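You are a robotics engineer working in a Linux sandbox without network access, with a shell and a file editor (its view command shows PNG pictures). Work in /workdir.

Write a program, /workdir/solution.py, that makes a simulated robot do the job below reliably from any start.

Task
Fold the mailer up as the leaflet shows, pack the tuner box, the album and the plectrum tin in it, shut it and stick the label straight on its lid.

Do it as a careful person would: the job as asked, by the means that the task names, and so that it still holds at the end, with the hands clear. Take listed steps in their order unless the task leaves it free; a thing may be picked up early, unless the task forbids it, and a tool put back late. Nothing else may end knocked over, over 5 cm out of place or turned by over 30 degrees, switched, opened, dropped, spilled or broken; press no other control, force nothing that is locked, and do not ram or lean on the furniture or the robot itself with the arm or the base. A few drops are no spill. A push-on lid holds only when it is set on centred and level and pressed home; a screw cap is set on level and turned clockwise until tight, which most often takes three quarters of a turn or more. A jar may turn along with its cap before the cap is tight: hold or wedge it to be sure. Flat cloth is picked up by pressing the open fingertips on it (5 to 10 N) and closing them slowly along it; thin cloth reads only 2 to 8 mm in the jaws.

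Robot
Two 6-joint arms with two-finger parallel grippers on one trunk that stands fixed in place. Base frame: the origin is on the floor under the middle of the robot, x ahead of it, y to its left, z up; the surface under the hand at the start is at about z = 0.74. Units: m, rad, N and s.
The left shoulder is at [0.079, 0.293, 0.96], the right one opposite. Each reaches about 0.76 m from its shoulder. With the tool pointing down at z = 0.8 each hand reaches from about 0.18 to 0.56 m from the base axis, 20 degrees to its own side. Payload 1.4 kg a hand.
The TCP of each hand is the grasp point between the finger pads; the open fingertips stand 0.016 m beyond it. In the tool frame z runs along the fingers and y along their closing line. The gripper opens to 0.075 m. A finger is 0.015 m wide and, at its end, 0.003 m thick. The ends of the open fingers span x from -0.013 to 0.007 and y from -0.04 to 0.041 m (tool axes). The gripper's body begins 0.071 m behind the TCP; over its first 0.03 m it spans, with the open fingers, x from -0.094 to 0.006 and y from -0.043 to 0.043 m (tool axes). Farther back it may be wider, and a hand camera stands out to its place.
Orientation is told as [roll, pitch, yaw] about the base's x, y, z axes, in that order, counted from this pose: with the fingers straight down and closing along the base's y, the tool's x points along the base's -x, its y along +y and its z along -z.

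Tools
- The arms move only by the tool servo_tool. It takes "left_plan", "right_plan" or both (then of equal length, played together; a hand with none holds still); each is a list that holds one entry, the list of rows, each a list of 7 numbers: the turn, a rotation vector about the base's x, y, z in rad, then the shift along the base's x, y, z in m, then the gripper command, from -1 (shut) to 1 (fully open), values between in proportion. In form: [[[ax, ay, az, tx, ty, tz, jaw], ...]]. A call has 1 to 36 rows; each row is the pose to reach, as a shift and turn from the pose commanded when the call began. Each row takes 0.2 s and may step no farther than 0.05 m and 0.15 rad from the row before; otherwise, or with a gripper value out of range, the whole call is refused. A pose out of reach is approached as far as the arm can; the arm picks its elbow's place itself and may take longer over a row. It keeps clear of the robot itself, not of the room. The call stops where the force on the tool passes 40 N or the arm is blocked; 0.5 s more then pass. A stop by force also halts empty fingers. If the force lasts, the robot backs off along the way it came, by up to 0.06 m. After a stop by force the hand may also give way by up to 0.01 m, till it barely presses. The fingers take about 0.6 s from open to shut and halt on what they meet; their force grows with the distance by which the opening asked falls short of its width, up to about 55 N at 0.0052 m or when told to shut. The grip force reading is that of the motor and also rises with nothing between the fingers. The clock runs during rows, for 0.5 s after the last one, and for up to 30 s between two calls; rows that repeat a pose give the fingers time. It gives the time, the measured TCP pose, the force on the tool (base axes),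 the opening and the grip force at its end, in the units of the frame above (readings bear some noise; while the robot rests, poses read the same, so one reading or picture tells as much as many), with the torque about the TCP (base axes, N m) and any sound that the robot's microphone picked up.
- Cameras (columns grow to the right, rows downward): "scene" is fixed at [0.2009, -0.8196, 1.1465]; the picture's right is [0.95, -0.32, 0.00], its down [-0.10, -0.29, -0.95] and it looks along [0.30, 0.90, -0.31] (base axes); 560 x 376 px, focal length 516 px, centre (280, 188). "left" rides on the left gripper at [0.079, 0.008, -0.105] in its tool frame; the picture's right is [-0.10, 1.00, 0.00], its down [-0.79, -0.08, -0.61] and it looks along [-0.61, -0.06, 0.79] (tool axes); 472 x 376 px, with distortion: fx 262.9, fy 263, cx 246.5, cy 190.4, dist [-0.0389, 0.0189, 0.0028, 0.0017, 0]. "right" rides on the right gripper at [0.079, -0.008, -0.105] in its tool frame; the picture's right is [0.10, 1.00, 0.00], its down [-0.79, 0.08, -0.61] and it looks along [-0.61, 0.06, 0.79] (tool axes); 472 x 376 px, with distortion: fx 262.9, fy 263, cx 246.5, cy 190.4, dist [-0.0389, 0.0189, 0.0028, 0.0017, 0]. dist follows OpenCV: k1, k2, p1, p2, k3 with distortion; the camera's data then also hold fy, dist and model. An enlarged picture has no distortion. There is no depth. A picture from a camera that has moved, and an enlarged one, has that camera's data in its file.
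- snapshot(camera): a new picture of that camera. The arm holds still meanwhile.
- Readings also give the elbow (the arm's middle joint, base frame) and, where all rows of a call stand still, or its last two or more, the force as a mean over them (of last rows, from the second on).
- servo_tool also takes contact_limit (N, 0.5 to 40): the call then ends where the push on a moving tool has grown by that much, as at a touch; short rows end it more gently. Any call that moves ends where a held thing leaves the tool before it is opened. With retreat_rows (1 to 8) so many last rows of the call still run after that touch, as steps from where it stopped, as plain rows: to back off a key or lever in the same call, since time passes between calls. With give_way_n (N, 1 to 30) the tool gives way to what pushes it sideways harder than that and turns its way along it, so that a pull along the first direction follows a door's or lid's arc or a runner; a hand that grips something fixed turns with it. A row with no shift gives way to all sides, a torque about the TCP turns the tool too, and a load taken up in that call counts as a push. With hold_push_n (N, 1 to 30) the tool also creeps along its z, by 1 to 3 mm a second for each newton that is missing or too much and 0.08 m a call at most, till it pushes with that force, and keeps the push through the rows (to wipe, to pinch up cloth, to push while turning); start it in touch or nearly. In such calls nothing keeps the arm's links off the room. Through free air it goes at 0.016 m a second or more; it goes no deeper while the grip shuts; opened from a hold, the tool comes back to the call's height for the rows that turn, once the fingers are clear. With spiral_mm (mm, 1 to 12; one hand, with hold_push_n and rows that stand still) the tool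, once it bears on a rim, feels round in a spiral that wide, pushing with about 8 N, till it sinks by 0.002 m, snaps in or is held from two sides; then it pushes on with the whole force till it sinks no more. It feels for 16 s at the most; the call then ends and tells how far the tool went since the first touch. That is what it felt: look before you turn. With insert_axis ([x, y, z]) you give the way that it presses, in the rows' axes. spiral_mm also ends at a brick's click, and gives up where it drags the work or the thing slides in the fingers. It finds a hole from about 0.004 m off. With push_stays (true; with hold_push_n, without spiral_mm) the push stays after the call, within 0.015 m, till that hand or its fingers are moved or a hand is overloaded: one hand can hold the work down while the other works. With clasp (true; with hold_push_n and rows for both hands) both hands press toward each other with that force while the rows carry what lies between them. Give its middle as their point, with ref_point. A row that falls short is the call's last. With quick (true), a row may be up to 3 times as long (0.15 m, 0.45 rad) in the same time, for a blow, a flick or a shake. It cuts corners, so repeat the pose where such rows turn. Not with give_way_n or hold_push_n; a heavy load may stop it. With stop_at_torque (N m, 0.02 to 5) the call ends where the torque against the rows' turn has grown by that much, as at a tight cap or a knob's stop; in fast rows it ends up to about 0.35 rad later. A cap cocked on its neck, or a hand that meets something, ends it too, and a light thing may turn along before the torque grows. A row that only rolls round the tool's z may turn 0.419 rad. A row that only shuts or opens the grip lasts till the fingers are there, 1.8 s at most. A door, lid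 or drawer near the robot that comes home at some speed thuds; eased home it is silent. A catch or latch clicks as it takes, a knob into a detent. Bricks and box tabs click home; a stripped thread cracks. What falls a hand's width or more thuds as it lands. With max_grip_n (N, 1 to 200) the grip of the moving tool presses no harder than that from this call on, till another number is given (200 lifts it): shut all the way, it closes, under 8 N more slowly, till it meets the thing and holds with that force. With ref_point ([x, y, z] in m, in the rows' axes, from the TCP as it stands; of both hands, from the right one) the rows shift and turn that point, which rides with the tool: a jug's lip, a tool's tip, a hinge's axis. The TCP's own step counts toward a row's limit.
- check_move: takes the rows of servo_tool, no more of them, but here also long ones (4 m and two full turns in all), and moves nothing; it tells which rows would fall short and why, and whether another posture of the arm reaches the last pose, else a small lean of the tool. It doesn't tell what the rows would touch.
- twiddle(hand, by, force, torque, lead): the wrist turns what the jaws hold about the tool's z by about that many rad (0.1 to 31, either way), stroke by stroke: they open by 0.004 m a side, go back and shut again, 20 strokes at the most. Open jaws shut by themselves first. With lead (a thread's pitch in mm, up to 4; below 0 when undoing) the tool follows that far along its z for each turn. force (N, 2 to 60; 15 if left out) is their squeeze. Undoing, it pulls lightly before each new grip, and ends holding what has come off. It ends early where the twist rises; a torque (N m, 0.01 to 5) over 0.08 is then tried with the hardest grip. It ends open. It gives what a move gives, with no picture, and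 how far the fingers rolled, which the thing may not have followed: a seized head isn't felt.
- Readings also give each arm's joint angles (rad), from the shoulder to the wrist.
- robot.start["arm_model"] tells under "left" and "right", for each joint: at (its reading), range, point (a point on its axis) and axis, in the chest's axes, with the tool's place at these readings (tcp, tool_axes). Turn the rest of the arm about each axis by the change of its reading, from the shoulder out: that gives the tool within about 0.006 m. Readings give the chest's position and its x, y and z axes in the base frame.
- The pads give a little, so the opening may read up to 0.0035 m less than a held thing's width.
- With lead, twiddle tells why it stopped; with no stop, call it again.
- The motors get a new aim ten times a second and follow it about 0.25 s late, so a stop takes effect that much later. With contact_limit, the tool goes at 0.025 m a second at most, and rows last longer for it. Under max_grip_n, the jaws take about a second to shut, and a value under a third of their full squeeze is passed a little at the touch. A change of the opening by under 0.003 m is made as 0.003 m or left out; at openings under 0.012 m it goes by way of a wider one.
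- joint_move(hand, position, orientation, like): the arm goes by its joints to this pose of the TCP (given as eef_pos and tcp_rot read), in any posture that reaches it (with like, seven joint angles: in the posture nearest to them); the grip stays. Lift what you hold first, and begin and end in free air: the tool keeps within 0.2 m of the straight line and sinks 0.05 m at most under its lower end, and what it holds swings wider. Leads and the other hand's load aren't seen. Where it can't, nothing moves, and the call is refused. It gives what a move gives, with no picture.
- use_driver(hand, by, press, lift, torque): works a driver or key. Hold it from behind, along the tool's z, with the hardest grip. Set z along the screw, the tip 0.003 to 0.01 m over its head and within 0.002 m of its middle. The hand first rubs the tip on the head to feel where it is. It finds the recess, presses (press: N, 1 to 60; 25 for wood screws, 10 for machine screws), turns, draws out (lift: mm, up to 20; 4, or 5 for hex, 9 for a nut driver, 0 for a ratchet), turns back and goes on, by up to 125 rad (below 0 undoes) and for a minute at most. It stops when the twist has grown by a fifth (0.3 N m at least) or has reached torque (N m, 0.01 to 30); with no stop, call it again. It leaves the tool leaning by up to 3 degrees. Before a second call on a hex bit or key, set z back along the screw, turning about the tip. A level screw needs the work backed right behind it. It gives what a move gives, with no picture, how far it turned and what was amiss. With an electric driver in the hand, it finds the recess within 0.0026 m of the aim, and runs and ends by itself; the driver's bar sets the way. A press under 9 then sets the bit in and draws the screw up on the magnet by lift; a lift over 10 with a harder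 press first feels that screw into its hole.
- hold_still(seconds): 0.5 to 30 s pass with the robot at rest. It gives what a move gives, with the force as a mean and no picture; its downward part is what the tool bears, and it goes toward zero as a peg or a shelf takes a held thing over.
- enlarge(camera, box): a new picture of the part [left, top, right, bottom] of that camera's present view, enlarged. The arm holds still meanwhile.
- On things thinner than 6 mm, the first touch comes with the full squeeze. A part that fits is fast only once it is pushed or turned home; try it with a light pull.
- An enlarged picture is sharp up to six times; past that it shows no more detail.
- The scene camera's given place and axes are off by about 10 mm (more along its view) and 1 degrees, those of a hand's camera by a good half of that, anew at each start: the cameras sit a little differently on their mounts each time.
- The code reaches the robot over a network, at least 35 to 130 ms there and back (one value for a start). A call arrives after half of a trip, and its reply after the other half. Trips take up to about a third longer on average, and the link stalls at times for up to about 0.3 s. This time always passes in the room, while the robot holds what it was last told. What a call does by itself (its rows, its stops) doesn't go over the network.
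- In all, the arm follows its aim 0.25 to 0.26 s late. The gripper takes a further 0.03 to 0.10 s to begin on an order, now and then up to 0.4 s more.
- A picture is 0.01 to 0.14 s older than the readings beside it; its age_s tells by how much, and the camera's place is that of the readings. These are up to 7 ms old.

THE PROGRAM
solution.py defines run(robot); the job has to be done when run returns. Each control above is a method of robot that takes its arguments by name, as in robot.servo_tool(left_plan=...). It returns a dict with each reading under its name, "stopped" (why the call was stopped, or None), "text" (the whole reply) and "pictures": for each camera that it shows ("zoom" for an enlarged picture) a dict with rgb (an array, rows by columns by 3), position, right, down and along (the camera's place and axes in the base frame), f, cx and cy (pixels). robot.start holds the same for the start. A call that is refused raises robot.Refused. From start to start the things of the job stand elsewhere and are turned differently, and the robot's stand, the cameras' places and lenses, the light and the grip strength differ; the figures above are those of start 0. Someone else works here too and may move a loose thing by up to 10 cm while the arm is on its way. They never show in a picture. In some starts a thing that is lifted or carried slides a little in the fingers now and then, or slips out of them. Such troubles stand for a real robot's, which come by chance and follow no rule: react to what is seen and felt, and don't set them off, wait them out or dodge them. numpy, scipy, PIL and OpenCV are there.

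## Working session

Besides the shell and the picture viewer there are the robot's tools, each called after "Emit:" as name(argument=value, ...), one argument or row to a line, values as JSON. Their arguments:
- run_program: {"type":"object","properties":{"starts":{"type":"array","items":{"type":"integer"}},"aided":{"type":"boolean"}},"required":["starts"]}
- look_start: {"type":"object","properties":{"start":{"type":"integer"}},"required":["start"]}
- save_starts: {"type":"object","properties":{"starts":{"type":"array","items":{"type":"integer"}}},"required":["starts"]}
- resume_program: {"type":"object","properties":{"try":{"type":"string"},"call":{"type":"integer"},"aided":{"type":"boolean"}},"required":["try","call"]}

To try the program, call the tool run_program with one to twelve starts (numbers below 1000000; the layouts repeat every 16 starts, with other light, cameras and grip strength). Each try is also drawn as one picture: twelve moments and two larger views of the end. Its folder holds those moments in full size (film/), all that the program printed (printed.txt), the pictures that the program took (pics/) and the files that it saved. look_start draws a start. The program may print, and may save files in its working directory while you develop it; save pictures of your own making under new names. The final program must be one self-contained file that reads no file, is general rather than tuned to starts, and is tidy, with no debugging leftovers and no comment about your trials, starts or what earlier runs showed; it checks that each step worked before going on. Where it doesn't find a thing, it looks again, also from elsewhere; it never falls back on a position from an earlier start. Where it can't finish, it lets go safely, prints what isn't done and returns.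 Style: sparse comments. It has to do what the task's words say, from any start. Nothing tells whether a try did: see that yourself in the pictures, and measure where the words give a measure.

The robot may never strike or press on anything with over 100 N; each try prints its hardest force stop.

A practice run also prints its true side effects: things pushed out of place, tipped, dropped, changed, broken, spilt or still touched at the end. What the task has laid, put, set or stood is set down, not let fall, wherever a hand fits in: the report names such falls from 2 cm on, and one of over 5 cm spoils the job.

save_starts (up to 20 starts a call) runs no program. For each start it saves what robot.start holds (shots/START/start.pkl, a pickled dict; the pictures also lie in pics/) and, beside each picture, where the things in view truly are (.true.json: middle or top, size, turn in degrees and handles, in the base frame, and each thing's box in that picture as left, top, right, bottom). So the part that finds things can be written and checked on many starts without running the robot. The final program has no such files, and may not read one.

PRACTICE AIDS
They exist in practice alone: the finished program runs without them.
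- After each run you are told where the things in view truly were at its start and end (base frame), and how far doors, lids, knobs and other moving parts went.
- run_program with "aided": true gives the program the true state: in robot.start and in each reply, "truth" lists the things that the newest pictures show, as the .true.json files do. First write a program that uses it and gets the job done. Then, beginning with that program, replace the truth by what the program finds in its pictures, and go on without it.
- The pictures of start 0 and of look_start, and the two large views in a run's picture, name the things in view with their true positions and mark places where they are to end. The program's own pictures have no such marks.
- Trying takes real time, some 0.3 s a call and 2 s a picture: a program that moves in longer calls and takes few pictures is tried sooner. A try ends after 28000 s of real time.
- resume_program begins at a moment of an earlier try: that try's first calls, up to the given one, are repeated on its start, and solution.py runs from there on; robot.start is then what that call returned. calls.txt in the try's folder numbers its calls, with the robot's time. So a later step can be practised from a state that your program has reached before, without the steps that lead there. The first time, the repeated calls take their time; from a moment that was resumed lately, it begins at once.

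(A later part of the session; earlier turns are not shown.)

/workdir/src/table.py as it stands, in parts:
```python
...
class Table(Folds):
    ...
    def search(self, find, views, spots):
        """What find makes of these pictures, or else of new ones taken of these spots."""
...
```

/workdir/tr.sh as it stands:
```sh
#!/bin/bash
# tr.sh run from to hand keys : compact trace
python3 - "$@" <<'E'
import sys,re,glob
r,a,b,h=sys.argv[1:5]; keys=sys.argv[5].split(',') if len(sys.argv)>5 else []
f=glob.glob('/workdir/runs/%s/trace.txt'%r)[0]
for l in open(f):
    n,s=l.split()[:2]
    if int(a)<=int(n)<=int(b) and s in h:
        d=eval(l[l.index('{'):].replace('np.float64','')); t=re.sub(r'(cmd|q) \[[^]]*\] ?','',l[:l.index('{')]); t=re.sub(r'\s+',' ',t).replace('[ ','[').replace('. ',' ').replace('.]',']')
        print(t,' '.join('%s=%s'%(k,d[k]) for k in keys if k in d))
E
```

```bash
cd /workdir; cat src/dev.py | sed -n 1,198p
```

```text
import pickle, base64, zlib, copy
np.set_printoptions(suppress=True,linewidth=200)
_f=[]
def log(*a):
    if not _f: _f.append(open('log.txt','w'))
    _f[0].write(' '.join(map(str,a))+'\n'); _f[0].flush()
SHORT={'front wall':'front','back wall':'back','lid':'lid','tuck flap':'tuck'}
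for _s in ('left','right'):
    for _a,_b in (('outer wall','outer'),('wall top','top'),('inner wall','inner'),('front ear','fear'),('back ear','bear'),('lid wing','wing'),('wing','wing')):
        SHORT[_s+' '+_a]=_b+'_'+_s[0]
def tangles(truth):
    d={SHORT.get(t['name'][7:],t['name'][7:]):t['now'] for t in truth or [] if 'now' in t}; n={t['name']:t for t in truth or []}
    if 'back' not in d and 'lid' in d and 'mailer' in n:
        p=app(inv(truthM(truth)),n['mailer lid']['centre']); d['back']=round(np.arctan2(p[2]-MID,p[0]-0.0665)/D-d['lid']*0.507,1)
    return d
def truthM(t):
    t={x['name']:x for x in t}; m=t['mailer']
    return pose(rv(Z*(m['yaw']+90)*D),[*m['centre'][:2],0.74])
class Tap:
    def __init__(s,robot,n=0): s.r=robot; s.n=n; s.start=robot.start; s.Refused=robot.Refused; s.truth=robot.start.get('truth'); s.b=None; s.keep=True; s.time=0
    def __getattr__(s,k):
        f=getattr(s.r,k)
        def g(**kw):
            try: r=f(**kw)
            except s.Refused as e:
                log('  !! refused after call',s.n,k,str(e)[:300]); raise
            s.n+=1
            s.truth=r.get('truth',s.truth); s.time=r.get('time_s',s.time)
            if r.get('stopped'): log('  !! call',s.n,'stopped:',str(r['stopped'])[:150])
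            for l in r['text'].split('\n'):
                if any(w in l.lower() for w in('sound','heard','click','thud','out of reach','leant','short','would meet')) and k!='check_move': log('  !! call',s.n,l[:200])
            if r.get('pictures') and s.keep and k in('snapshot','enlarge'):
                pickle.dump(dict(n=s.n,kw=kw,pic=next(iter(r['pictures'].values())),truth=r.get('truth'),state=state_of(s.b) if s.b else None),open('shot%04d.pkl'%s.n,'wb'))
            return r
        return g
def plain(o):
    if isinstance(o,View): return ('View',{k:(v.name if k=='arm' and v else v) for k,v in o.__dict__.items() if k not in('rgb','im','yellow','blocked')})
    if isinstance(o,dict) and any(isinstance(v,View) for v in o.values()): return ('Views',{k:plain(v)[1] for k,v in o.items()})
    if isinstance(o,dict) and any(isinstance(v,Block) for v in o.values()): return ('Blocks',{k:v.__dict__ for k,v in o.items()})
    return o
def state_of(b):
    d={k:plain(v) for k,v in b.__dict__.items() if k not in('robot','arms','left','right','reply','sights','carrier')}
    d['reply']={k:v for k,v in b.reply.items() if k not in('pictures','truth')}
    d['arms']={h:dict(a.__dict__,chain=a.chain.__dict__) for h,a in b.arms.items()}
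    d['n']=getattr(b.robot,'n',0)
    return copy.deepcopy(d)
def restore(d,robot=None,cls=None):
    cls=cls or globals().get('Job',World)
    b=cls.__new__(cls); b.clicks=0; b.loose={}; b.locked=set(); b.carrier=None; b.peeled=False; b.pinches=0; b.__dict__.update(d); b.arms={}
    for h,x in d['arms'].items():
        a=Arm.__new__(Arm); a.lever=np.zeros(3); a.__dict__.update(x); a.chain=Chain.__new__(Chain); a.chain.__dict__.update(x['chain']); b.arms[h]=a
    b.left,b.right=b.arms['left'],b.arms['right']
    for k,v in d.items():
        if isinstance(v,tuple) and v and isinstance(v[0],str) and v[0]=='View':
            w=View.__new__(View); w.__dict__.update(v[1]); w.arm=b.arms.get(w.arm); setattr(b,k,w)
        if isinstance(v,tuple) and v and isinstance(v[0],str) and v[0]=='Views':
            o={}
            for n,x in v[1].items():
                w=o[n]=View.__new__(View); w.__dict__.update(x); w.arm=b.arms.get(w.arm)
            setattr(b,k,o)
        if isinstance(v,tuple) and v and isinstance(v[0],str) and v[0]=='Blocks': setattr(b,k,{n:Block(**x) for n,x in v[1].items()})
    for n in PANELS: b.angles.setdefault(n,0.0)
    if robot is not None: b.robot=Tap(robot,d['n']); b.robot.b=b
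    return b
def begin(robot):
    if 'STATE' in globals(): return restore(pickle.loads(zlib.decompress(base64.b64decode(STATE))),robot)
    t=Tap(robot); t.b=globals().get('Job',World)(t); return t.b
def save(b,name):
    pickle.dump(state_of(b),open(name+'.state','wb')); log('== saved',name,'call',b.robot.n,'t',b.robot.time)
def tshow(b,tag=''):
    t=b.robot.truth or []
    log('   ',b.robot.n,tag,changed(b),*[(x['centre'],x['yaw'],x['tilt']) for x in t if x['name']=='mailer'])
_last={}
def changed(b):
    t=tangles(b.robot.truth); d={k:v for k,v in t.items() if abs(v-_last.get(k,0))>0.9}; _last.update(d); return d
def mshow(b,a,tag=''):
    M=b.M; f=lambda T:(app(inv(M),T[:3,3])*1000).round(1)
    log(b.robot.n,tag,a.name[0],'goal',f(a.goal),'at',f(a.at),'rot',(M[:3,:3].T@logr(a.at[:3,:3]@a.goal[:3,:3].T)/D).round(1),'F',(M[:3,:3].T@a.force).round(1),'w',a.width,changed(b))
def zoom(b,P,w=0.2,tag=''):
    v=b.zoom('scene',[app(b.M,P)],w/3); tshow(b,tag); return v

def gauge(b,truth=None):
    """ties truth to the robot's frame"""
    b.G=b.M@inv(truthM(truth or b.robot.truth)); cheat(b,b.robot.start.get('truth') or []); cheat(b)
def cheat(b,truth=None):
    truth=b.robot.truth if truth is None else truth
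    for t in truth:
        T=b.G@pose(rv(Z*t.get('yaw',0)*D),[*t.get('centre',[0,0])[:2],TABLE])
        if t['name']=='mailer': b.M=b.G@truthM(truth)
        if t['name'] in('tuner box','album','plectrum tin'): b.items[t['name']]=Block(T,t['size'])
        if t['name']=='label' and not len(b.fixed):
            if (T[0,1]<0): T=T@pose(rv(Z*np.pi),[0,0,0])
            b.fixed=np.vstack([Block(T@pose(np.eye(3),[0,0.026,0]),[0.12,0.118,0.075]).points(),Block(T@pose(np.eye(3),[0,0,0.073]),[0.076,0.114,0.002]).points()]); b.label=T
    b.angles.update({k:v*D for k,v in tangles(truth).items()})
def peek(b,P=(0.02,0,0.07),w=0.75,tag=''):
    zoom(b,P,w,tag); cheat(b)

_send=Body.send; _t=[]
def boxpos(b):
    for t in b.robot.truth or []:
        if t['name']=='mailer' and hasattr(b,'G'):
            E=inv(b.M)@b.G@truthM(b.robot.truth); return {'box':[round(float(x),1) for x in (*E[:2,3]*1000,yaw_of(E)/D,t.get('tilt',0))]}
    return {}
def _traced(b,rows,**o):
    r=_send(b,rows,**o)
    if not _t: _t.append(open('trace.txt','w'))
    if b.M is not None:
        f=lambda T:(app(inv(b.M),T[:3,3])*1000).round(1); g=lambda v:(b.M[:3,:3].T@v).round(1)
        for h in rows:
            a=b.arms[h]; print(b.robot.n,h[0],'goal',f(a.goal),'at',f(a.at),'cmd',f(a.cmd),'push',g(a.push),'F',g(a.force),'w',a.width,'q',(a.q/D).round(1),{k:v for k,v in tangles(b.robot.truth).items() if abs(v)>0.7}|boxpos(b),file=_t[0],flush=True)
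    return r
Body.send=_traced

def steps(b,p,keys,tag,**o):
    for k in keys:
        ok=b.follow(p,k if isinstance(k,(list,range)) else [k],**o); mshow(b,p.arm,(tag,k))
        if not ok: raise Failed(tag)

_look=World.look; _seen={}
_pic=World.picture
def _picture(b,*a):
    v=_pic(b,*a); t=b.robot.truth if hasattr(b.robot,'n') else None
    if t: _seen.update(tangles(t)); _seen.update({'M':truthM(t)} if any(x['name']=='mailer' for x in t) else {})
    return v
World.picture=_picture
def _logged_look(b,*a,**k):
    _seen.clear(); M0=b.M; f=_look(b,*a,**k); e=''
    if 'M' in _seen and hasattr(b,'G'):
        T=b.G@_seen['M']; e=((f.M-T)[:2,3]*1000).round(1),round(logr(f.M[:3,:3]@T[:3,:3].T)[2]/D,1)
    log('  look',b.robot.n,len(f.views),'share %.2f'%f.share,'moved',(app(inv(M0),f.M[:3,3])[:2]*1000).round(),round(logr(f.M[:3,:3]@M0[:3,:3].T)[2]/D,1),'err',*e,
        ' '.join('%s %d/%s(%.1f)'%(n,round(a/D),_seen.get(n),f.support[n]) for n,a in f.angles.items() if n in k or abs(a/D-_seen.get(n,a/D))>4))
    return f
World.look=_logged_look

def tcheck(b):
    """own estimates against the truth, in mm and degrees"""
    T={t['name']:t for t in (b.robot.start.get('truth') or [])}; T.update({t['name']:t for t in b.robot.truth or []}); o=[]
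    for n,P in [(n,i.T) for n,i in b.items.items()]+[('label',b.label)]:
        if n in T and P is not None:
            t=b.G@pose(rv(Z*(T[n]['yaw']+90*(n=='label'))*D),T[n]['centre']); o.append('%s %s %.0f'%(n[:5],((P-t)[:2,3]*1000).round(),((yaw_of(P)-yaw_of(t))/D+90)%180-90))
    log('  check',*o)
def where(M): return '(%.3f %.3f %.0f)'%(M[0,3],M[1,3],yaw_of(M)/D)

# ---- whole-job logging
VERB=False
def DEV(*a):
    log('    ',*[round(x,2) if isinstance(x,float) else x for x in a])
_plan=Hands.plan
def _logged_plan(b,arm,choices,smooth):
    import sys
    p=_plan(b,arm,choices,smooth); who=sys._getframe(1).f_code.co_name
    if max(p.costs)>12 or VERB: log('    plan',who,arm.name[0],p.choice,np.round(p.costs).astype(int))
    return p
Hands.plan=_logged_plan
_route=route
def route(arm,*a):
    Q,least=_route(arm,*a)
    if least<0.006: log('    route',arm.name[0],round(least,3))
    return Q,least
_sight=Hands.sight; _refine=Fit.refine; _fits=[]
def _logged_refine(f,*a,**k):
    _refine(f,*a,**k); _fits[:]=[f]
Fit.refine=_logged_refine
def _logged_sight(b,arm):
    M0=b.M; near=app(inv(M0),arm.at[:3,3])*[1,1,0]; S=_sight(b,arm); d=(app(S,near)-app(M0,near))*1000
    if _fits[0].share<0.55 or np.abs(d).max()>6 or VERB: log('    sight',b.robot.n,arm.name[0],round(_fits[0].share,2),d.round(1))
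    return S
Hands.sight=_logged_sight
_init=Failed.__init__
def _failed(e,*a): log('  FAILED:',*a); Exception.__init__(e,*a)
Failed.__init__=_failed
_held=Label.see_held_label
def _logged_held(b,arm,root,sag):
    r=_held(b,arm,root,sag); E=inv(ROOT)@r[0]; log('    held label',(E[:3,3]*1000).round(1),(logr(E[:3,:3])/D).round(1),round(r[1],2),round(r[2],2)); return r
Label.see_held_label=_logged_held
def truth_line(b):
    t={x['name']:x for x in b.robot.truth or []}; o=[]
    if 'mailer' in t:
        T=truthM(b.robot.truth); o.append(where(T))
        for n in (*ITEMS,'label'):
            if n in t:
                p=app(inv(T),t[n]['centre'])*1000
                if np.abs(p[:2]).max()<130: o.append('%s %s %.0f/%s'%(n[:5],p.round().astype(int),(t[n]['yaw']-yaw_of(T)/D+90)%180-90,t[n].get('tilt')))
    return ' '.join(o)
def drive(robot,last=99,tries=None):
    b=begin(robot); b.__dict__.setdefault('k',0); steps=b.steps()
    while b.k<min(len(steps),last+1):
        what,step,*args=steps[b.k]
        if tries==1:
            try: b.loose={}; trouble=step(*args)
            except Failed as e: trouble=e
        else: trouble=b.attempt(step,*args)
        if b.k==0 and robot.start.get('truth'): b.G=b.M@inv(truthM(robot.start['truth']))
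        if trouble: log('STOPPED at',b.k,what,trouble); print('STOPPED at',b.k,what,trouble); b.picture('scene'); return b
        b.k+=1; pickle.dump(state_of(b),open('s%02d.state'%b.k,'wb')); log('== %d %s | call %d t %.0f |'%(b.k,what,b.robot.n,b.robot.time),truth_line(b))
    print('DONE',b.k); return b
```

```bash
cd /workdir; cat > /tmp/pr.py <<'E'
import sys,re,glob
for d in sorted(sum([glob.glob('/workdir/runs/%s_start*'%r) for r in sys.argv[1:]],[])):
    try: L=[l for l in open(d+'/trace.txt') if l.split()[1]=='r']
    except: continue
    rows=[]
    for l in L:
        g=lambda k:[float(x) for x in re.search(k+r' \[([^]]*)\]',l).group(1).split()]
        t=eval(l[l.index('{'):].replace('np.float64',''))
        rows.append((int(l.split()[0]),g('goal'),g('at'),g('push'),float(re.search(r' w (\S+)',l).group(1)),t.get('front',0),g(' q'),t.get('box')))
    i=0;n=0
    while i<len(rows):
        r=rows[i]
        if abs(r[3][0]-12)<0.3 and r[3][2]==-26:
            j=i
            while j<len(rows) and rows[j][3][2]==-26: j+=1
            if n<3: print(d[-12:],r[0],'z %.1f'%r[2][2],'u %.1f'%r[2][0],'w',' '.join('%.1f'%(x[4]*1000) for x in rows[i-1:j]),'| front',' '.join('%.0f'%x[5] for x in rows[i+1:j+4]),'| q',r[6])
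            n+=1;i=j
        else: i+=1
    if n>3: print('   ... total',n)
E
python3 /tmp/pr.py 090 095 096 097
```

```text
/095_start56 155 z 1.8 u -94.8 w 67.9 67.9 67.9 67.5 67.5 66.7 60.1 0.0 0.0 0.0 | front 0 10 10 18 19 3 3 3 3 3 3 3 | q [58.0, 42.3, 102.6, 41.3, 96.0, -30.0]
/095_start56 191 z 1.9 u -94.2 w 69.8 69.4 69.4 69.0 69.0 67.9 67.9 61.2 58.9 58.9 58.9 | front 3 13 13 23 23 28 27 34 34 35 7 7 12 | q [58.1, 42.4, 102.4, 41.4, 95.8, -29.2]
/095_start59 151 z 3.1 u -95.0 w 68.6 68.2 68.0 67.8 64.2 47.1 20.7 | front 0 10 10 0 0 0 0 0 0 | q [54.1, 45.8, 95.8, 45.0, 96.7, -32.9]
/095_start59 179 z 3.3 u -94.7 w 69.5 69.5 69.3 69.0 67.1 60.2 22.4 | front 0 10 10 19 1 1 2 2 2 | q [54.3, 46.2, 94.8, 45.5, 96.5, -32.2]
/095_start59 210 z 3.4 u -95.1 w 67.4 67.4 67.3 66.9 64.4 54.9 29.8 | front 2 10 10 3 3 3 3 3 3 | q [54.5, 45.6, 96.0, 44.7, 96.6, -32.8]
   ... total 4
/095_start65 154 z 7.1 u -94.5 w 68.8 68.8 68.1 67.8 66.5 61.1 58.9 58.9 58.9 58.9 58.9 | front 0 10 10 20 20 27 27 35 35 36 1 8 8 | q [58.4, 42.7, 100.3, 43.2, 95.5, -28.4]
/095_start66 95 z 5.5 u -96.3 w 69.2 69.1 68.8 68.5 68.4 63.7 59.4 19.6 0.6 | front 0 10 11 20 19 3 3 3 3 4 4 | q [58.4, 43.5, 99.0, 43.6, 95.5, -27.5]
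/095_start66 126 z 5.6 u -95.8 w 69.2 69.1 68.9 68.5 68.4 63.6 59.8 0.0 0.0 0.0 | front 4 14 14 23 23 6 6 6 6 6 6 6 | q [58.5, 43.4, 99.2, 43.5, 95.5, -27.6]
/095_start66 162 z 5.4 u -96.8 w 66.5 66.4 66.2 65.7 65.3 60.9 60.5 58.6 58.5 58.5 58.5 | front 6 16 16 25 25 33 34 42 42 43 14 16 16 | q [58.9, 43.4, 99.1, 43.5, 95.2, -26.3]
/095_start67 127 z 5.5 u -93.5 w 70.6 70.2 70.1 69.8 66.2 59.8 59.2 29.1 7.7 | front 0 10 12 18 19 4 4 4 3 4 4 | q [58.6, 43.5, 98.9, 43.5, 95.4, -23.8]
/095_start67 160 z 5.3 u -92.7 w 70.7 70.5 70.5 70.1 65.4 60.1 59.2 59.2 59.2 58.6 58.6 | front 4 14 15 23 23 31 31 40 40 40 19 19 19 | q [58.8, 44.0, 97.9, 43.8, 95.3, -23.3]
/095_start68 134 z 4.5 u -93.8 w 68.6 68.2 68.2 67.8 66.0 62.0 59.0 30.8 9.7 | front 0 10 11 19 19 3 3 3 3 3 3 | q [57.2, 44.3, 98.3, 43.9, 97.2, -30.9]
/095_start68 168 z 4.8 u -92.2 w 70.0 69.7 69.7 69.3 66.9 40.5 20.7 | front 3 14 14 4 4 4 4 4 4 | q [57.3, 44.5, 98.0, 44.2, 97.6, -31.6]
/095_start68 199 z 4.6 u -92.2 w 67.3 67.1 67.1 66.9 61.8 60.3 59.6 58.5 58.5 58.5 58.5 | front 4 14 16 24 24 32 32 40 40 41 18 18 18 | q [57.4, 44.2, 98.7, 43.7, 97.9, -31.0]
/095_start69 181 z 5.5 u -90.2 w 69.9 69.9 69.6 69.3 62.6 60.0 60.0 58.6 58.6 58.6 58.3 | front 0 12 13 20 21 28 28 36 36 36 12 12 12 | q [61.3, 43.6, 100.7, 45.5, 97.4, -25.2]
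/095_start70 183 z 4.4 u -95.5 w 68.6 68.6 68.4 68.2 67.9 67.2 67.2 59.5 59.5 58.8 58.8 | front 0 9 10 20 20 27 27 35 36 36 8 12 12 | q [58.1, 42.5, 101.3, 42.2, 95.5, -27.7]
/095_start71 175 z 4.8 u -92.9 w 69.7 69.5 69.5 69.3 69.1 68.5 64.9 59.2 59.2 58.6 58.6 | front 0 10 11 20 20 26 27 36 36 36 9 12 12 | q [58.0, 42.8, 100.6, 42.7, 95.8, -27.9]
/095_start77 168 z 5.8 u -92.9 w 69.6 69.6 69.4 69.0 69.0 59.4 59.4 29.4 0.0 | front 0 9 10 18 18 3 3 3 3 3 3 | q [59.9, 41.3, 103.1, 41.8, 95.0, -26.7]
/095_start77 202 z 5.5 u -94.1 w 69.2 69.0 69.0 68.8 62.0 60.0 59.0 59.0 59.0 59.0 59.0 | front 4 12 14 22 22 30 30 38 38 39 10 10 14 | q [60.1, 41.5, 103.0, 42.0, 95.0, -26.8]
/095_start78 138 z 7.3 u -93.4 w 71.5 71.3 71.3 70.7 70.0 59.0 59.0 59.0 59.0 6.1 0.0 | front 0 11 11 19 19 25 26 6 6 6 5 6 6 | q [55.5, 47.8, 90.5, 47.9, 96.5, -29.6]
/095_start79 178 z 6.9 u -94.1 w 68.3 68.0 67.8 67.5 65.0 41.9 9.8 | front 0 10 11 0 0 0 2 2 2 | q [58.7, 43.3, 99.0, 43.7, 95.7, -28.2]
/095_start79 208 z 6.8 u -92.8 w 70.1 69.8 69.6 69.1 66.2 61.1 58.9 58.7 58.7 58.7 58.7 | front 2 12 12 20 20 27 27 34 35 36 0 8 8 | q [58.6, 43.6, 98.5, 43.9, 95.5, -27.9]
/096_start70 173 z 5.2 u -95.3 w 68.6 68.4 68.4 68.2 67.9 64.3 60.0 59.0 59.0 59.0 59.0 | front 0 10 10 20 20 26 26 34 35 35 0 8 8 | q [58.3, 42.8, 100.7, 42.9, 95.8, -28.6]
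/096_start71 171 z 4.2 u -94.1 w 67.0 66.6 66.6 66.1 66.1 65.5 60.5 58.8 58.8 58.8 58.8 | front 0 10 10 19 20 27 27 35 35 36 0 0 8 | q [58.5, 43.2, 100.1, 43.0, 95.8, -27.5]
/096_start79 181 z 6.4 u -93.1 w 69.4 69.3 69.1 68.8 66.2 61.4 41.4 | front 0 10 11 19 1 2 2 3 3 | q [58.6, 43.5, 98.8, 43.9, 95.6, -27.7]
/096_start79 213 z 6.3 u -93.0 w 68.5 68.3 68.2 67.8 63.4 59.8 59.0 58.9 58.9 58.9 58.9 | front 3 13 13 19 19 26 26 34 34 34 3 8 8 | q [58.5, 42.8, 100.1, 43.1, 95.6, -28.0]
/096_start80 151 z 0.5 u -94.1 w 68.0 68.0 67.7 67.3 67.0 46.6 25.2 | front 0 10 10 2 2 2 2 2 2 | q [57.1, 42.5, 102.6, 41.1, 96.2, -29.0]
/096_start80 178 z 0.3 u -94.2 w 66.6 66.3 66.3 66.0 61.2 59.2 59.2 30.6 0.3 | front 2 10 10 18 18 2 2 2 2 3 3 | q [57.0, 42.2, 103.3, 40.6, 96.3, -30.1]
/096_start80 207 z 0.3 u -93.1 w 68.0 67.7 67.7 67.3 60.9 59.2 59.2 12.6 0.0 | front 4 14 15 22 22 6 6 6 5 5 5 | q [57.0, 42.5, 102.7, 41.0, 96.4, -30.2]
   ... total 4
/096_start84 137 z 4.4 u -91.6 w 68.9 68.9 68.6 68.3 68.3 45.8 24.8 | front 0 10 11 2 2 2 2 2 2 | q [56.8, 42.9, 101.2, 42.5, 97.4, -32.1]
/096_start84 169 z 4.4 u -92.6 w 67.2 67.2 66.8 66.8 65.5 63.0 59.8 59.2 59.2 59.2 59.2 | front 2 11 12 20 20 27 27 35 36 36 8 12 12 | q [56.7, 42.8, 101.5, 42.5, 97.7, -31.3]
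/096_start86 177 z 4.4 u -97.0 w 67.0 67.0 66.6 66.2 66.2 61.6 59.0 25.2 0.7 | front 0 10 10 19 18 3 3 3 3 3 3 | q [57.3, 41.0, 104.5, 41.1, 95.7, -28.8]
/096_start86 208 z 4.2 u -96.5 w 67.3 67.3 67.0 66.6 66.2 59.8 59.0 59.0 59.0 58.7 58.7 | front 3 13 13 22 22 30 30 39 39 40 13 14 14 | q [57.4, 40.8, 104.8, 40.9, 95.7, -28.6]
/096_start87 184 z 3.0 u -93.6 w 68.9 68.6 68.6 68.3 67.8 59.7 59.1 0.0 0.0 0.0 | front 0 9 10 19 19 4 4 4 4 3 4 4 | q [58.9, 43.3, 100.2, 42.7, 95.9, -27.9]
/096_start87 220 z 2.7 u -93.0 w 68.3 68.3 68.0 67.8 67.2 62.9 59.7 59.1 59.1 58.6 58.6 | front 4 13 14 23 22 29 29 38 38 39 10 13 13 | q [58.9, 42.8, 101.3, 42.2, 95.9, -27.9]
/096_start89 148 z 5.8 u -93.3 w 70.5 70.1 70.1 69.7 69.7 66.3 60.8 0.0 0.0 0.0 | front 0 10 11 20 19 4 4 4 4 3 4 4 | q [56.8, 48.3, 89.8, 47.8, 95.9, -28.3]
/096_start89 184 z 5.5 u -94.4 w 68.4 68.0 68.0 67.6 63.3 59.9 59.9 59.5 58.7 58.7 58.7 | front 4 13 14 22 22 30 31 39 40 40 16 16 16 | q [57.1, 47.8, 90.9, 47.3, 96.0, -27.9]
/096_start90 85 z 3.6 u -95.0 w 66.5 66.4 66.2 65.9 63.9 60.0 60.0 0.0 0.0 0.0 | front 0 10 11 18 18 2 2 2 2 2 3 3 | q [61.7, 46.0, 94.4, 44.9, 94.9, -22.8]
/096_start90 121 z 3.8 u -93.3 w 69.0 68.8 68.8 68.4 68.2 62.1 59.8 58.6 58.6 58.6 58.6 | front 3 13 14 21 21 28 28 35 36 36 3 3 9 | q [61.9, 46.8, 92.9, 45.9, 95.0, -22.6]
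/096_start91 170 z 4.3 u -98.3 w 64.0 63.6 63.2 62.8 60.8 59.2 59.2 5.6 0.0 | front 0 10 10 18 18 2 2 2 2 2 2 | q [53.9, 43.5, 99.8, 43.2, 96.7, -34.7]
/096_start91 203 z 4.3 u -94.6 w 67.0 66.8 66.8 66.4 61.6 59.2 59.2 59.0 59.0 59.0 58.8 | front 2 11 11 19 19 26 26 34 34 34 0 7 7 | q [54.3, 44.1, 98.5, 43.6, 96.4, -34.9]
/096_start92 156 z 2.3 u -96.1 w 69.3 69.3 68.7 68.3 68.3 61.9 0.0 0.0 | front 0 10 10 19 0 0 0 0 3 3 | q [57.6, 41.5, 103.9, 40.9, 95.8, -29.9]
/096_start92 189 z 2.3 u -96.5 w 66.6 66.4 66.1 65.7 65.7 60.5 60.1 0.0 0.0 0.0 | front 3 12 12 18 18 3 3 3 3 3 3 3 | q [58.5, 41.8, 103.6, 41.5, 96.0, -28.7]
/096_start92 241 z 2.0 u -92.4 w 73.1 73.1 72.9 72.2 72.2 64.0 59.2 59.0 59.0 59.0 59.0 | front 3 14 14 23 23 30 30 38 39 39 11 14 14 | q [55.1, 43.6, 100.0, 42.3, 95.9, -33.2]
/096_start95 163 z 5.7 u -96.8 w 65.0 64.5 64.2 64.0 60.1 58.5 58.5 13.3 0.0 | front 0 9 10 18 18 2 2 2 2 3 3 | q [58.4, 42.3, 101.5, 42.6, 95.8, -26.8]
/096_start95 197 z 5.7 u -94.3 w 69.7 69.7 69.4 68.9 63.7 59.0 59.0 59.0 59.0 58.8 58.8 | front 3 14 14 19 19 26 26 34 34 34 7 10 10 | q [58.2, 42.8, 100.4, 43.0, 95.6, -27.5]
097_start107 151 z 3.8 u -95.3 w 67.8 67.8 67.5 67.2 66.3 17.1 17.1 0.0 | front 0 10 10 2 2 2 2 2 2 2 | q [54.5, 44.8, 97.7, 44.2, 97.1, -35.3]
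097_start107 185 z 3.4 u -95.1 w 68.1 67.8 67.8 67.5 66.9 60.0 59.1 0.0 0.0 0.0 | front 2 11 11 19 19 4 4 4 4 3 4 4 | q [54.6, 44.7, 97.8, 44.0, 97.0, -35.4]
097_start107 221 z 3.2 u -97.0 w 70.2 67.8 67.5 66.6 64.8 59.7 59.7 58.8 58.8 58.8 58.8 | front 4 15 15 23 23 29 29 37 38 38 8 13 13 | q [55.1, 44.1, 99.2, 43.4, 97.5, -34.8]
097_start109 168 z 6.0 u -94.8 w 69.0 68.6 68.6 68.3 68.0 21.1 0.0 | front 0 10 10 3 3 3 3 3 3 | q [58.7, 41.4, 103.1, 41.9, 95.7, -29.3]
097_start109 198 z 6.0 u -95.3 w 67.0 67.0 66.7 66.3 66.0 40.9 9.2 | front 2 12 12 3 3 3 3 3 3 | q [58.6, 40.4, 105.0, 41.0, 95.9, -29.7]
097_start109 230 z 6.0 u -94.3 w 67.0 66.7 66.3 66.0 66.0 26.4 26.4 3.3 | front 3 12 12 3 3 3 3 3 3 3 | q [59.1, 40.6, 104.6, 41.0, 95.8, -29.3]
   ... total 4
/097_start65 154 z 6.8 u -97.7 w 63.4 63.1 62.8 62.5 61.8 58.8 58.8 58.8 58.7 58.7 58.7 | front 0 10 10 18 18 26 26 33 34 34 0 8 8 | q [58.6, 41.9, 102.2, 42.7, 96.0, -29.1]
/097_start70 174 z 4.5 u -96.8 w 65.0 64.8 64.6 64.3 64.3 63.8 61.9 59.8 59.8 59.0 59.0 | front 0 9 10 18 18 25 25 33 34 34 0 8 8 | q [57.9, 41.5, 103.3, 41.6, 96.0, -28.2]
/097_start71 173 z 6.5 u -94.0 w 73.5 73.3 73.1 72.5 72.0 39.9 0.0 | front 1 11 11 0 0 0 0 0 0 | q [58.3, 42.3, 101.1, 42.6, 96.4, -27.1]
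/097_start71 205 z 6.3 u -93.2 w 74.1 73.9 73.7 73.3 73.1 24.1 4.2 | front 1 10 11 0 0 0 0 0 0 | q [58.2, 42.4, 101.0, 42.4, 96.2, -27.6]
/097_start71 246 z 6.3 u -96.3 w 71.4 71.4 71.2 53.8 30.0 | front 1 0 0 0 0 0 0 | q [59.4, 41.5, 102.7, 41.9, 96.5, -26.6]
   ... total 12
/097_start80 146 z 0.9 u -94.4 w 69.0 69.0 68.7 68.3 61.5 58.5 58.5 23.5 0.0 | front 0 10 11 18 18 3 3 3 2 3 3 | q [57.2, 43.1, 101.4, 41.8, 96.1, -28.4]
/097_start80 180 z 0.9 u -94.1 w 67.0 66.6 66.6 66.0 60.2 58.5 58.5 50.3 0.0 | front 3 12 13 18 19 4 4 4 4 4 4 | q [57.2, 42.5, 102.5, 41.2, 96.2, -29.1]
/097_start80 212 z 1.1 u -94.7 w 68.7 66.3 66.3 65.6 60.9 59.8 59.8 58.1 58.1 58.1 57.8 | front 5 15 15 22 23 30 30 38 38 39 12 13 13 | q [57.2, 42.2, 103.2, 41.1, 96.4, -29.5]
/097_start87 176 z 3.1 u -95.2 w 65.9 65.6 65.1 64.8 64.8 63.7 59.9 0.0 0.0 0.0 | front 0 9 9 19 18 4 4 4 4 3 4 4 | q [58.4, 42.7, 101.6, 42.2, 96.2, -28.0]
/097_start87 212 z 2.7 u -95.1 w 64.5 64.5 64.3 64.0 63.7 63.5 61.0 59.1 59.1 59.1 59.1 | front 4 13 14 23 23 31 31 39 40 40 11 14 14 | q [58.6, 42.4, 102.1, 41.9, 96.0, -27.0]
/097_start95 172 z 6.2 u -95.1 w 67.3 67.1 66.8 66.6 63.2 58.8 58.8 0.0 0.0 | front 0 10 10 18 18 2 2 2 2 3 3 | q [58.4, 42.9, 100.2, 43.2, 95.7, -26.7]
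/097_start95 204 z 6.0 u -95.5 w 66.0 65.8 65.3 65.0 61.1 46.5 0.0 | front 3 13 13 2 2 2 2 3 3 | q [58.5, 42.5, 101.0, 42.9, 95.8, -26.8]
/097_start95 236 z 6.1 u -95.2 w 67.6 67.6 67.1 66.8 60.8 40.3 9.9 | front 2 13 13 3 3 1 2 3 3 | q [58.5, 42.4, 101.2, 43.0, 95.9, -27.0]
   ... total 4
```

```bash
cd /workdir; cut -c1-260 runs/097_start70/log.txt | sed -n '/== 6/,$p' | head -50; ./tr.sh 097_start70 372 400 lr box,outer_l,top_l,inner_l | cut -c1-200
```

```text
== 6 fold the front ears in | call 284 t 610 | (0.362 0.021 0)
  look 306 3 share 0.81 moved [ 4. -2.] 0.4 err [-0.1  0. ] 0.2 back 73/72.4(0.5) bear_l 88/86.9(0.6)
== 7 fold the left back ear in | call 306 t 668 | (0.362 0.021 0)
  look 328 3 share 0.79 moved [ 1. -0.] -0.3 err [-0.1  0. ] 0.3 back 72/71.8(0.6) bear_r 90/None(0.6)
== 8 fold the right back ear in | call 328 t 724 | (0.362 0.021 0)
    sight 340 l 0.66 [-0.4 12.1 -3.7]
  look 362 3 share 0.66 moved [ 6. -4.] -0.2 err [-1.3  2.3] 0.6 outer_l 89/88.7(0.8) fear_l 85/89.5(0.4)
  !! call 368 heard: click, click
  look 397 3 share 0.10 moved [-219.   58.] -92.8 err [ -85. -118.] -13.2 back 90/88.1(0.0) lid -7/0.2(0.0) outer_l 90/89.6(0.0) top_l 88/93.9(0.0) inner_l 92/85.4(0.0)
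== 9 lock the left side | call 397 t 870 | (0.228 0.203 -80)
    plan steady_plan l 1 [ 3 37 36 76]
  !! call 398 heard: thud
  look 407 3 share 0.11 moved [-145.  135.] 9.8 err [-16.4 -19.1] -35.4 lid -7/-2.2(0.0) top_l 88/93.8(0.1) inner_l 92/85.6(0.0) outer_r 1/5.6(0.2) fear_r 79/63.7(0.0)
    sight 407 l 0.11 [132.1 148.2   0. ]
  FAILED: the mailer has moved
  look 417 3 share 0.14 moved [-3. 13.] 35.8 err [  1.7 -14.8] -1.5 lid -8/-1.7(0.1) top_l 88/93.7(0.0) inner_l 92/85.6(0.0) outer_r 46/4.0(0.3) top_r -2/1.5(0.1) inner_r -2/1.4(0.3) fear_r 79/69.7(0.0)
    plan steady_plan l 1 [11 13  9  9]
  look 427 3 share 0.12 moved [-14.  10.] -1.1 err [-0.1  2.4] -2.7 lid -8/-1.7(0.2) top_l 88/93.7(0.1) inner_l 92/85.7(0.0) fear_r 79/69.7(0.0)
    sight 427 l 0.12 [ 0.2 16.9  0. ]
  look 437 3 share 0.33 moved [-11. -16.] -6.6 err [ -1.1 -13.7] -0.9 lid -4/0.2(0.3) top_l 88/93.5(0.0) inner_l 92/85.8(0.0) outer_r 48/2.6(0.4) fear_r 79/69.9(0.3)
  look 444 3 share 0.36 moved [-14.  -9.] -5.5 err [ -0.6 -16.6] -0.8 top_l 88/93.5(0.0) inner_l 92/85.8(0.0) outer_r 49/2.6(0.4) fear_r 79/69.9(0.3)
  look 451 3 share 0.33 moved [-7. -6.] -4.3 err [  0.3 -18.9] -0.6 top_l 88/93.5(0.0) inner_l 92/85.8(0.0) outer_r 51/2.6(0.4) fear_r 79/69.9(0.3)
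  look 459 3 share 0.63 moved [ 1. 13.] 2.0 err [-0.5  0.3] 0.4 front 89/None(0.8) top_l 88/93.5(0.9) inner_l 92/85.9(0.0) fear_r 79/70.0(0.2)
    plan side_plan r 0 [ 6  6  6  7  8  7  5  3  2  1  2  2  4  6  8  7  8  3  1  0  0  0  1 17]
    sight 463 l 0.44 [-1.4 -2.  -3.1]
  look 477 3 share 0.47 moved [-0. -0.] 0.1 err [-0.1 -0.8] 0.2 top_l 88/93.4(0.0) inner_l 91/86.0(0.5) outer_r 50/0.7(0.0) fear_r 79/70.0(0.2)
    sight 477 r 0.42 [ 0.4 -0.4  0. ]
  look 490 3 share 0.65 moved [-0.  1.] 0.3 err [-0.2  0.2] 0.0 top_l 88/93.4(0.7) inner_l 91/86.0(0.0) outer_r 3/0.2(0.8) top_r 6/25.2(0.2) inner_r 6/-0.8(0.4) fear_r 79/71.6(0.2)
  FAILED: a side wall slipped off the finger
  look 501 3 share 0.75 moved [1. 0.] -0.0 err [0.3 0.2] -0.0 top_l 88/93.4(0.8) inner_l 91/86.0(0.0) outer_r -1/None(0.9) top_r 17/25.2(0.6) inner_r 10/-0.8(1.0) fear_r 78/71.6(0.3)
    plan side_plan r 0 [ 6  6  6  7  8  7  5  3  2  2  2  2  5  9 13 11 13  8  2  1  0  0  1 25]
    sight 512 r 0.41 [ 1.6 -3.2 -0.2]
  look 525 3 share 0.67 moved [1. 6.] -0.3 err [0.1 0.1] -0.2 top_l 88/93.3(0.6) inner_l 91/86.1(0.0) outer_r 7/0.2(0.4) top_r 6/27.7(0.0) inner_r 6/-0.7(0.5) fear_r 78/72.2(0.3)
  FAILED: a side wall slipped off the finger
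  look 536 3 share 0.75 moved [ 0. -0.] 0.1 err [ 0.2 -0.1] -0.1 top_l 88/93.3(0.8) inner_l 91/86.1(0.0) outer_r -2/None(0.9) top_r 16/27.7(0.6) inner_r 16/-0.7(0.9) fear_r 77/72.3(0.4)
    plan side_plan r 0 [ 6  6  6  7  8  7  5  3  2  2  2  2  6  9 14 13 15 11  3  2  1  0  1 30]
    plan steady_plan l 2 [14 17 11  5]
    sight 539 l 0.49 [-0.6 -7.2 -2.7]
    sight 546 r 0.43 [-0.9 -0.1 -0. ]
  look 559 3 share 0.71 moved [2. 3.] -0.1 err [-0.4 -0. ] 0.6 top_l 88/93.2(0.7) inner_l 91/86.2(0.0) outer_r 2/0.1(0.6) top_r 6/31.6(0.4) inner_r 6/-0.6(0.2)
  FAILED: a side wall slipped off the finger
STOPPED at 9 lock the right side a side wall slipped off the finger
372 l goal [-26.7 99.7 75 ] at [-28.2 98.6 73 ] push [0 0 0] F [-1.5 1.8 -0.5] w 0.0  box=[1.3, -1.3, -0.6, 0.0] outer_l=89.6 top_l=80.2 inner_l=99.1
373 l goal [-26.7 99.7 75 ] at [-27.5 99.2 72.7] push [0 0 0] F [-0.1 -0 -2.1] w 0.0  box=[1.3, -1.3, -0.6, 0.0] outer_l=89.6 top_l=80.2 inner_l=99.1
374 l goal [-26.7 99.7 75 ] at [-26.8 99 75.7] push [0 0 0] F [-0.4 -0.3 -1.2] w 0.0  box=[1.3, -1.3, -0.6, 0.0] outer_l=89.6 top_l=80.2 inner_l=99.1
375 l goal [-26.7 99.7 62 ] at [-28.8 100.5 67.1] push [0 0 0] F [-0.7 -1.3 7.9] w 0.0  box=[1.3, -1.3, -0.6, 0.0] outer_l=89.6 top_l=80.5 inner_l=98.8
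376 l goal [-28.8 100.5 67.1] at [-28.4 99.2 68 ] push [0 0 -8] F [1.6 0.4 8.4] w 0.0  box=[1.3, -1.3, -0.6, 0.0] outer_l=89.6 top_l=80.5 inner_l=98.8
377 l goal [-28.8 100.5 67.1] at [-30.2 101.8 65.2] push [0 0 -27] F [1.6 -0.6 23.9] w 0.0  box=[1.3, -1.3, -0.6, 0.0] outer_l=89.7 top_l=94.8 inner_l=85.6
378 l goal [-28.8 100.5 67.1] at [-28.7 100.2 65.3] push [0 0 0] F [-0.9 -0 4.2] w 0.0  box=[1.3, -1.3, -0.6, 0.0] outer_l=89.6 top_l=94.8 inner_l=85.5
379 l goal [-26.7 99.7 86 ] at [-24.2 97.6 89.2] push [0 0 0] F [0.4 -0.4 -1.9] w 0.0  box=[1.3, -1.3, -0.6, 0.0] outer_l=89.6 top_l=93.7 inner_l=85.7
380 l goal [-26.7 95.2 75 ] at [-28.6 97.4 71.6] push [0 0 0] F [1 0.6 1.1] w 0.0  box=[1.3, -1.3, -0.6, 0.0] outer_l=89.6 top_l=93.7 inner_l=85.7
381 l goal [-26.7 95.2 75 ] at [-29.1 94.9 72 ] push [0 0 0] F [0.1 0.5 -1 ] w 0.0  box=[1.3, -1.3, -0.6, 0.0] outer_l=89.6 top_l=93.7 inner_l=85.7
382 l goal [-26.7 95.2 75 ] at [-26.2 95 75.8] push [0 0 0] F [-0.1 -1.6 -1.8] w 0.0  box=[1.3, -1.3, -0.6, 0.0] outer_l=89.6 top_l=93.7 inner_l=85.7
383 l goal [-26.7 95.2 62 ] at [-28.8 98.6 63.4] push [0 0 0] F [-1.2 -1.7 6.6] w 0.0  box=[1.3, -1.3, -0.6, 0.0] outer_l=89.6 top_l=93.7 inner_l=85.7
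384 l goal [-28.8 98.6 63.4] at [-27.8 98.4 64.4] push [0 0 -8] F [2 -2.1 9.3] w 0.0  box=[1.3, -1.3, -0.6, 0.0] outer_l=89.6 top_l=93.7 inner_l=85.7
385 l goal [-28.8 98.6 63.4] at [-30.9 100.4 61.7] push [0 0 -27] F [1.4 -1.7 28 ] w 0.0  box=[1.3, -1.3, -0.6, 0.0] outer_l=89.6 top_l=95.0 inner_l=85.2
386 l goal [-28.8 98.6 63.4] at [-29.4 99.4 61.6] push [0 0 0] F [-1 -1.4 2 ] w 0.0  box=[1.3, -1.3, -0.6, 0.0] outer_l=89.6 top_l=94.9 inner_l=85.3
387 l goal [-26.7 95.2 86 ] at [-34.8 103.5 67.6] push [0 0 0] F [1.2 0.6 -12.2] w 0.0  box=[-1.7, 5.7, 0.4, 2.0] outer_l=89.6 top_l=94.2 inner_l=85.1
388 r goal [-69.3 -48.2 34.9] at [-66.8 -45 32.5] push [0 0 0] F [0.6 -0.3 0.4] w 0.03  box=[-2.7, 5.7, 4.4, 11.0] outer_l=89.6 top_l=94.0 inner_l=85.4
389 r goal [-70 -80 85.7] at [-70.9 -75.9 90 ] push [0 0 0] F [0.4 1.4 -1.2] w 0.03  box=[-8.7, 2.6, 2.4, 13.0] outer_l=89.6 top_l=94.0 inner_l=85.4
390 r goal [-72.1 -250.2 380.5] at [-75.6 -250.1 385.3] push [0 0 0] F [0 -0.2 -1.4] w 0.03  box=[-11.7, 0.6, 1.4, 15.0] outer_l=89.6 top_l=94.0 inner_l=85.4
391 l goal [-80.7 203.3 380.5] at [-85.3 203.8 381.7] push [0 0 0] F [0.2 -1 -2.4] w 0.0  box=[-135.9, 177.7, -79.6, 33.0] outer_l=89.6 top_l=93.9 inner_l=85.4
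398 l goal [-68.1 72.2 93 ] at [-69.9 71.5 89.4] push [0 0 0] F [-0.1 1.3 1.6] w 0.0401  box=[-167.5, 148.5, 43.2, 32.0] top_l=93.8 inner_l=85.6
399 l goal [-68.1 72.2 93 ] at [-67.7 72.6 90.1] push [0 0 0] F [0.1 2.5 0.5] w 0.0401  box=[-166.6, 149.5, 45.2, 32.0] top_l=93.8 inner_l=85.6
400 l goal [-68.1 72.2 93 ] at [-68.2 72.9 92.6] push [0 0 0] F [0.8 -0 -2.1] w 0.0401  box=[-165.6, 149.6, 45.2, 31.0] top_l=93.8 inner_l=85.6
```

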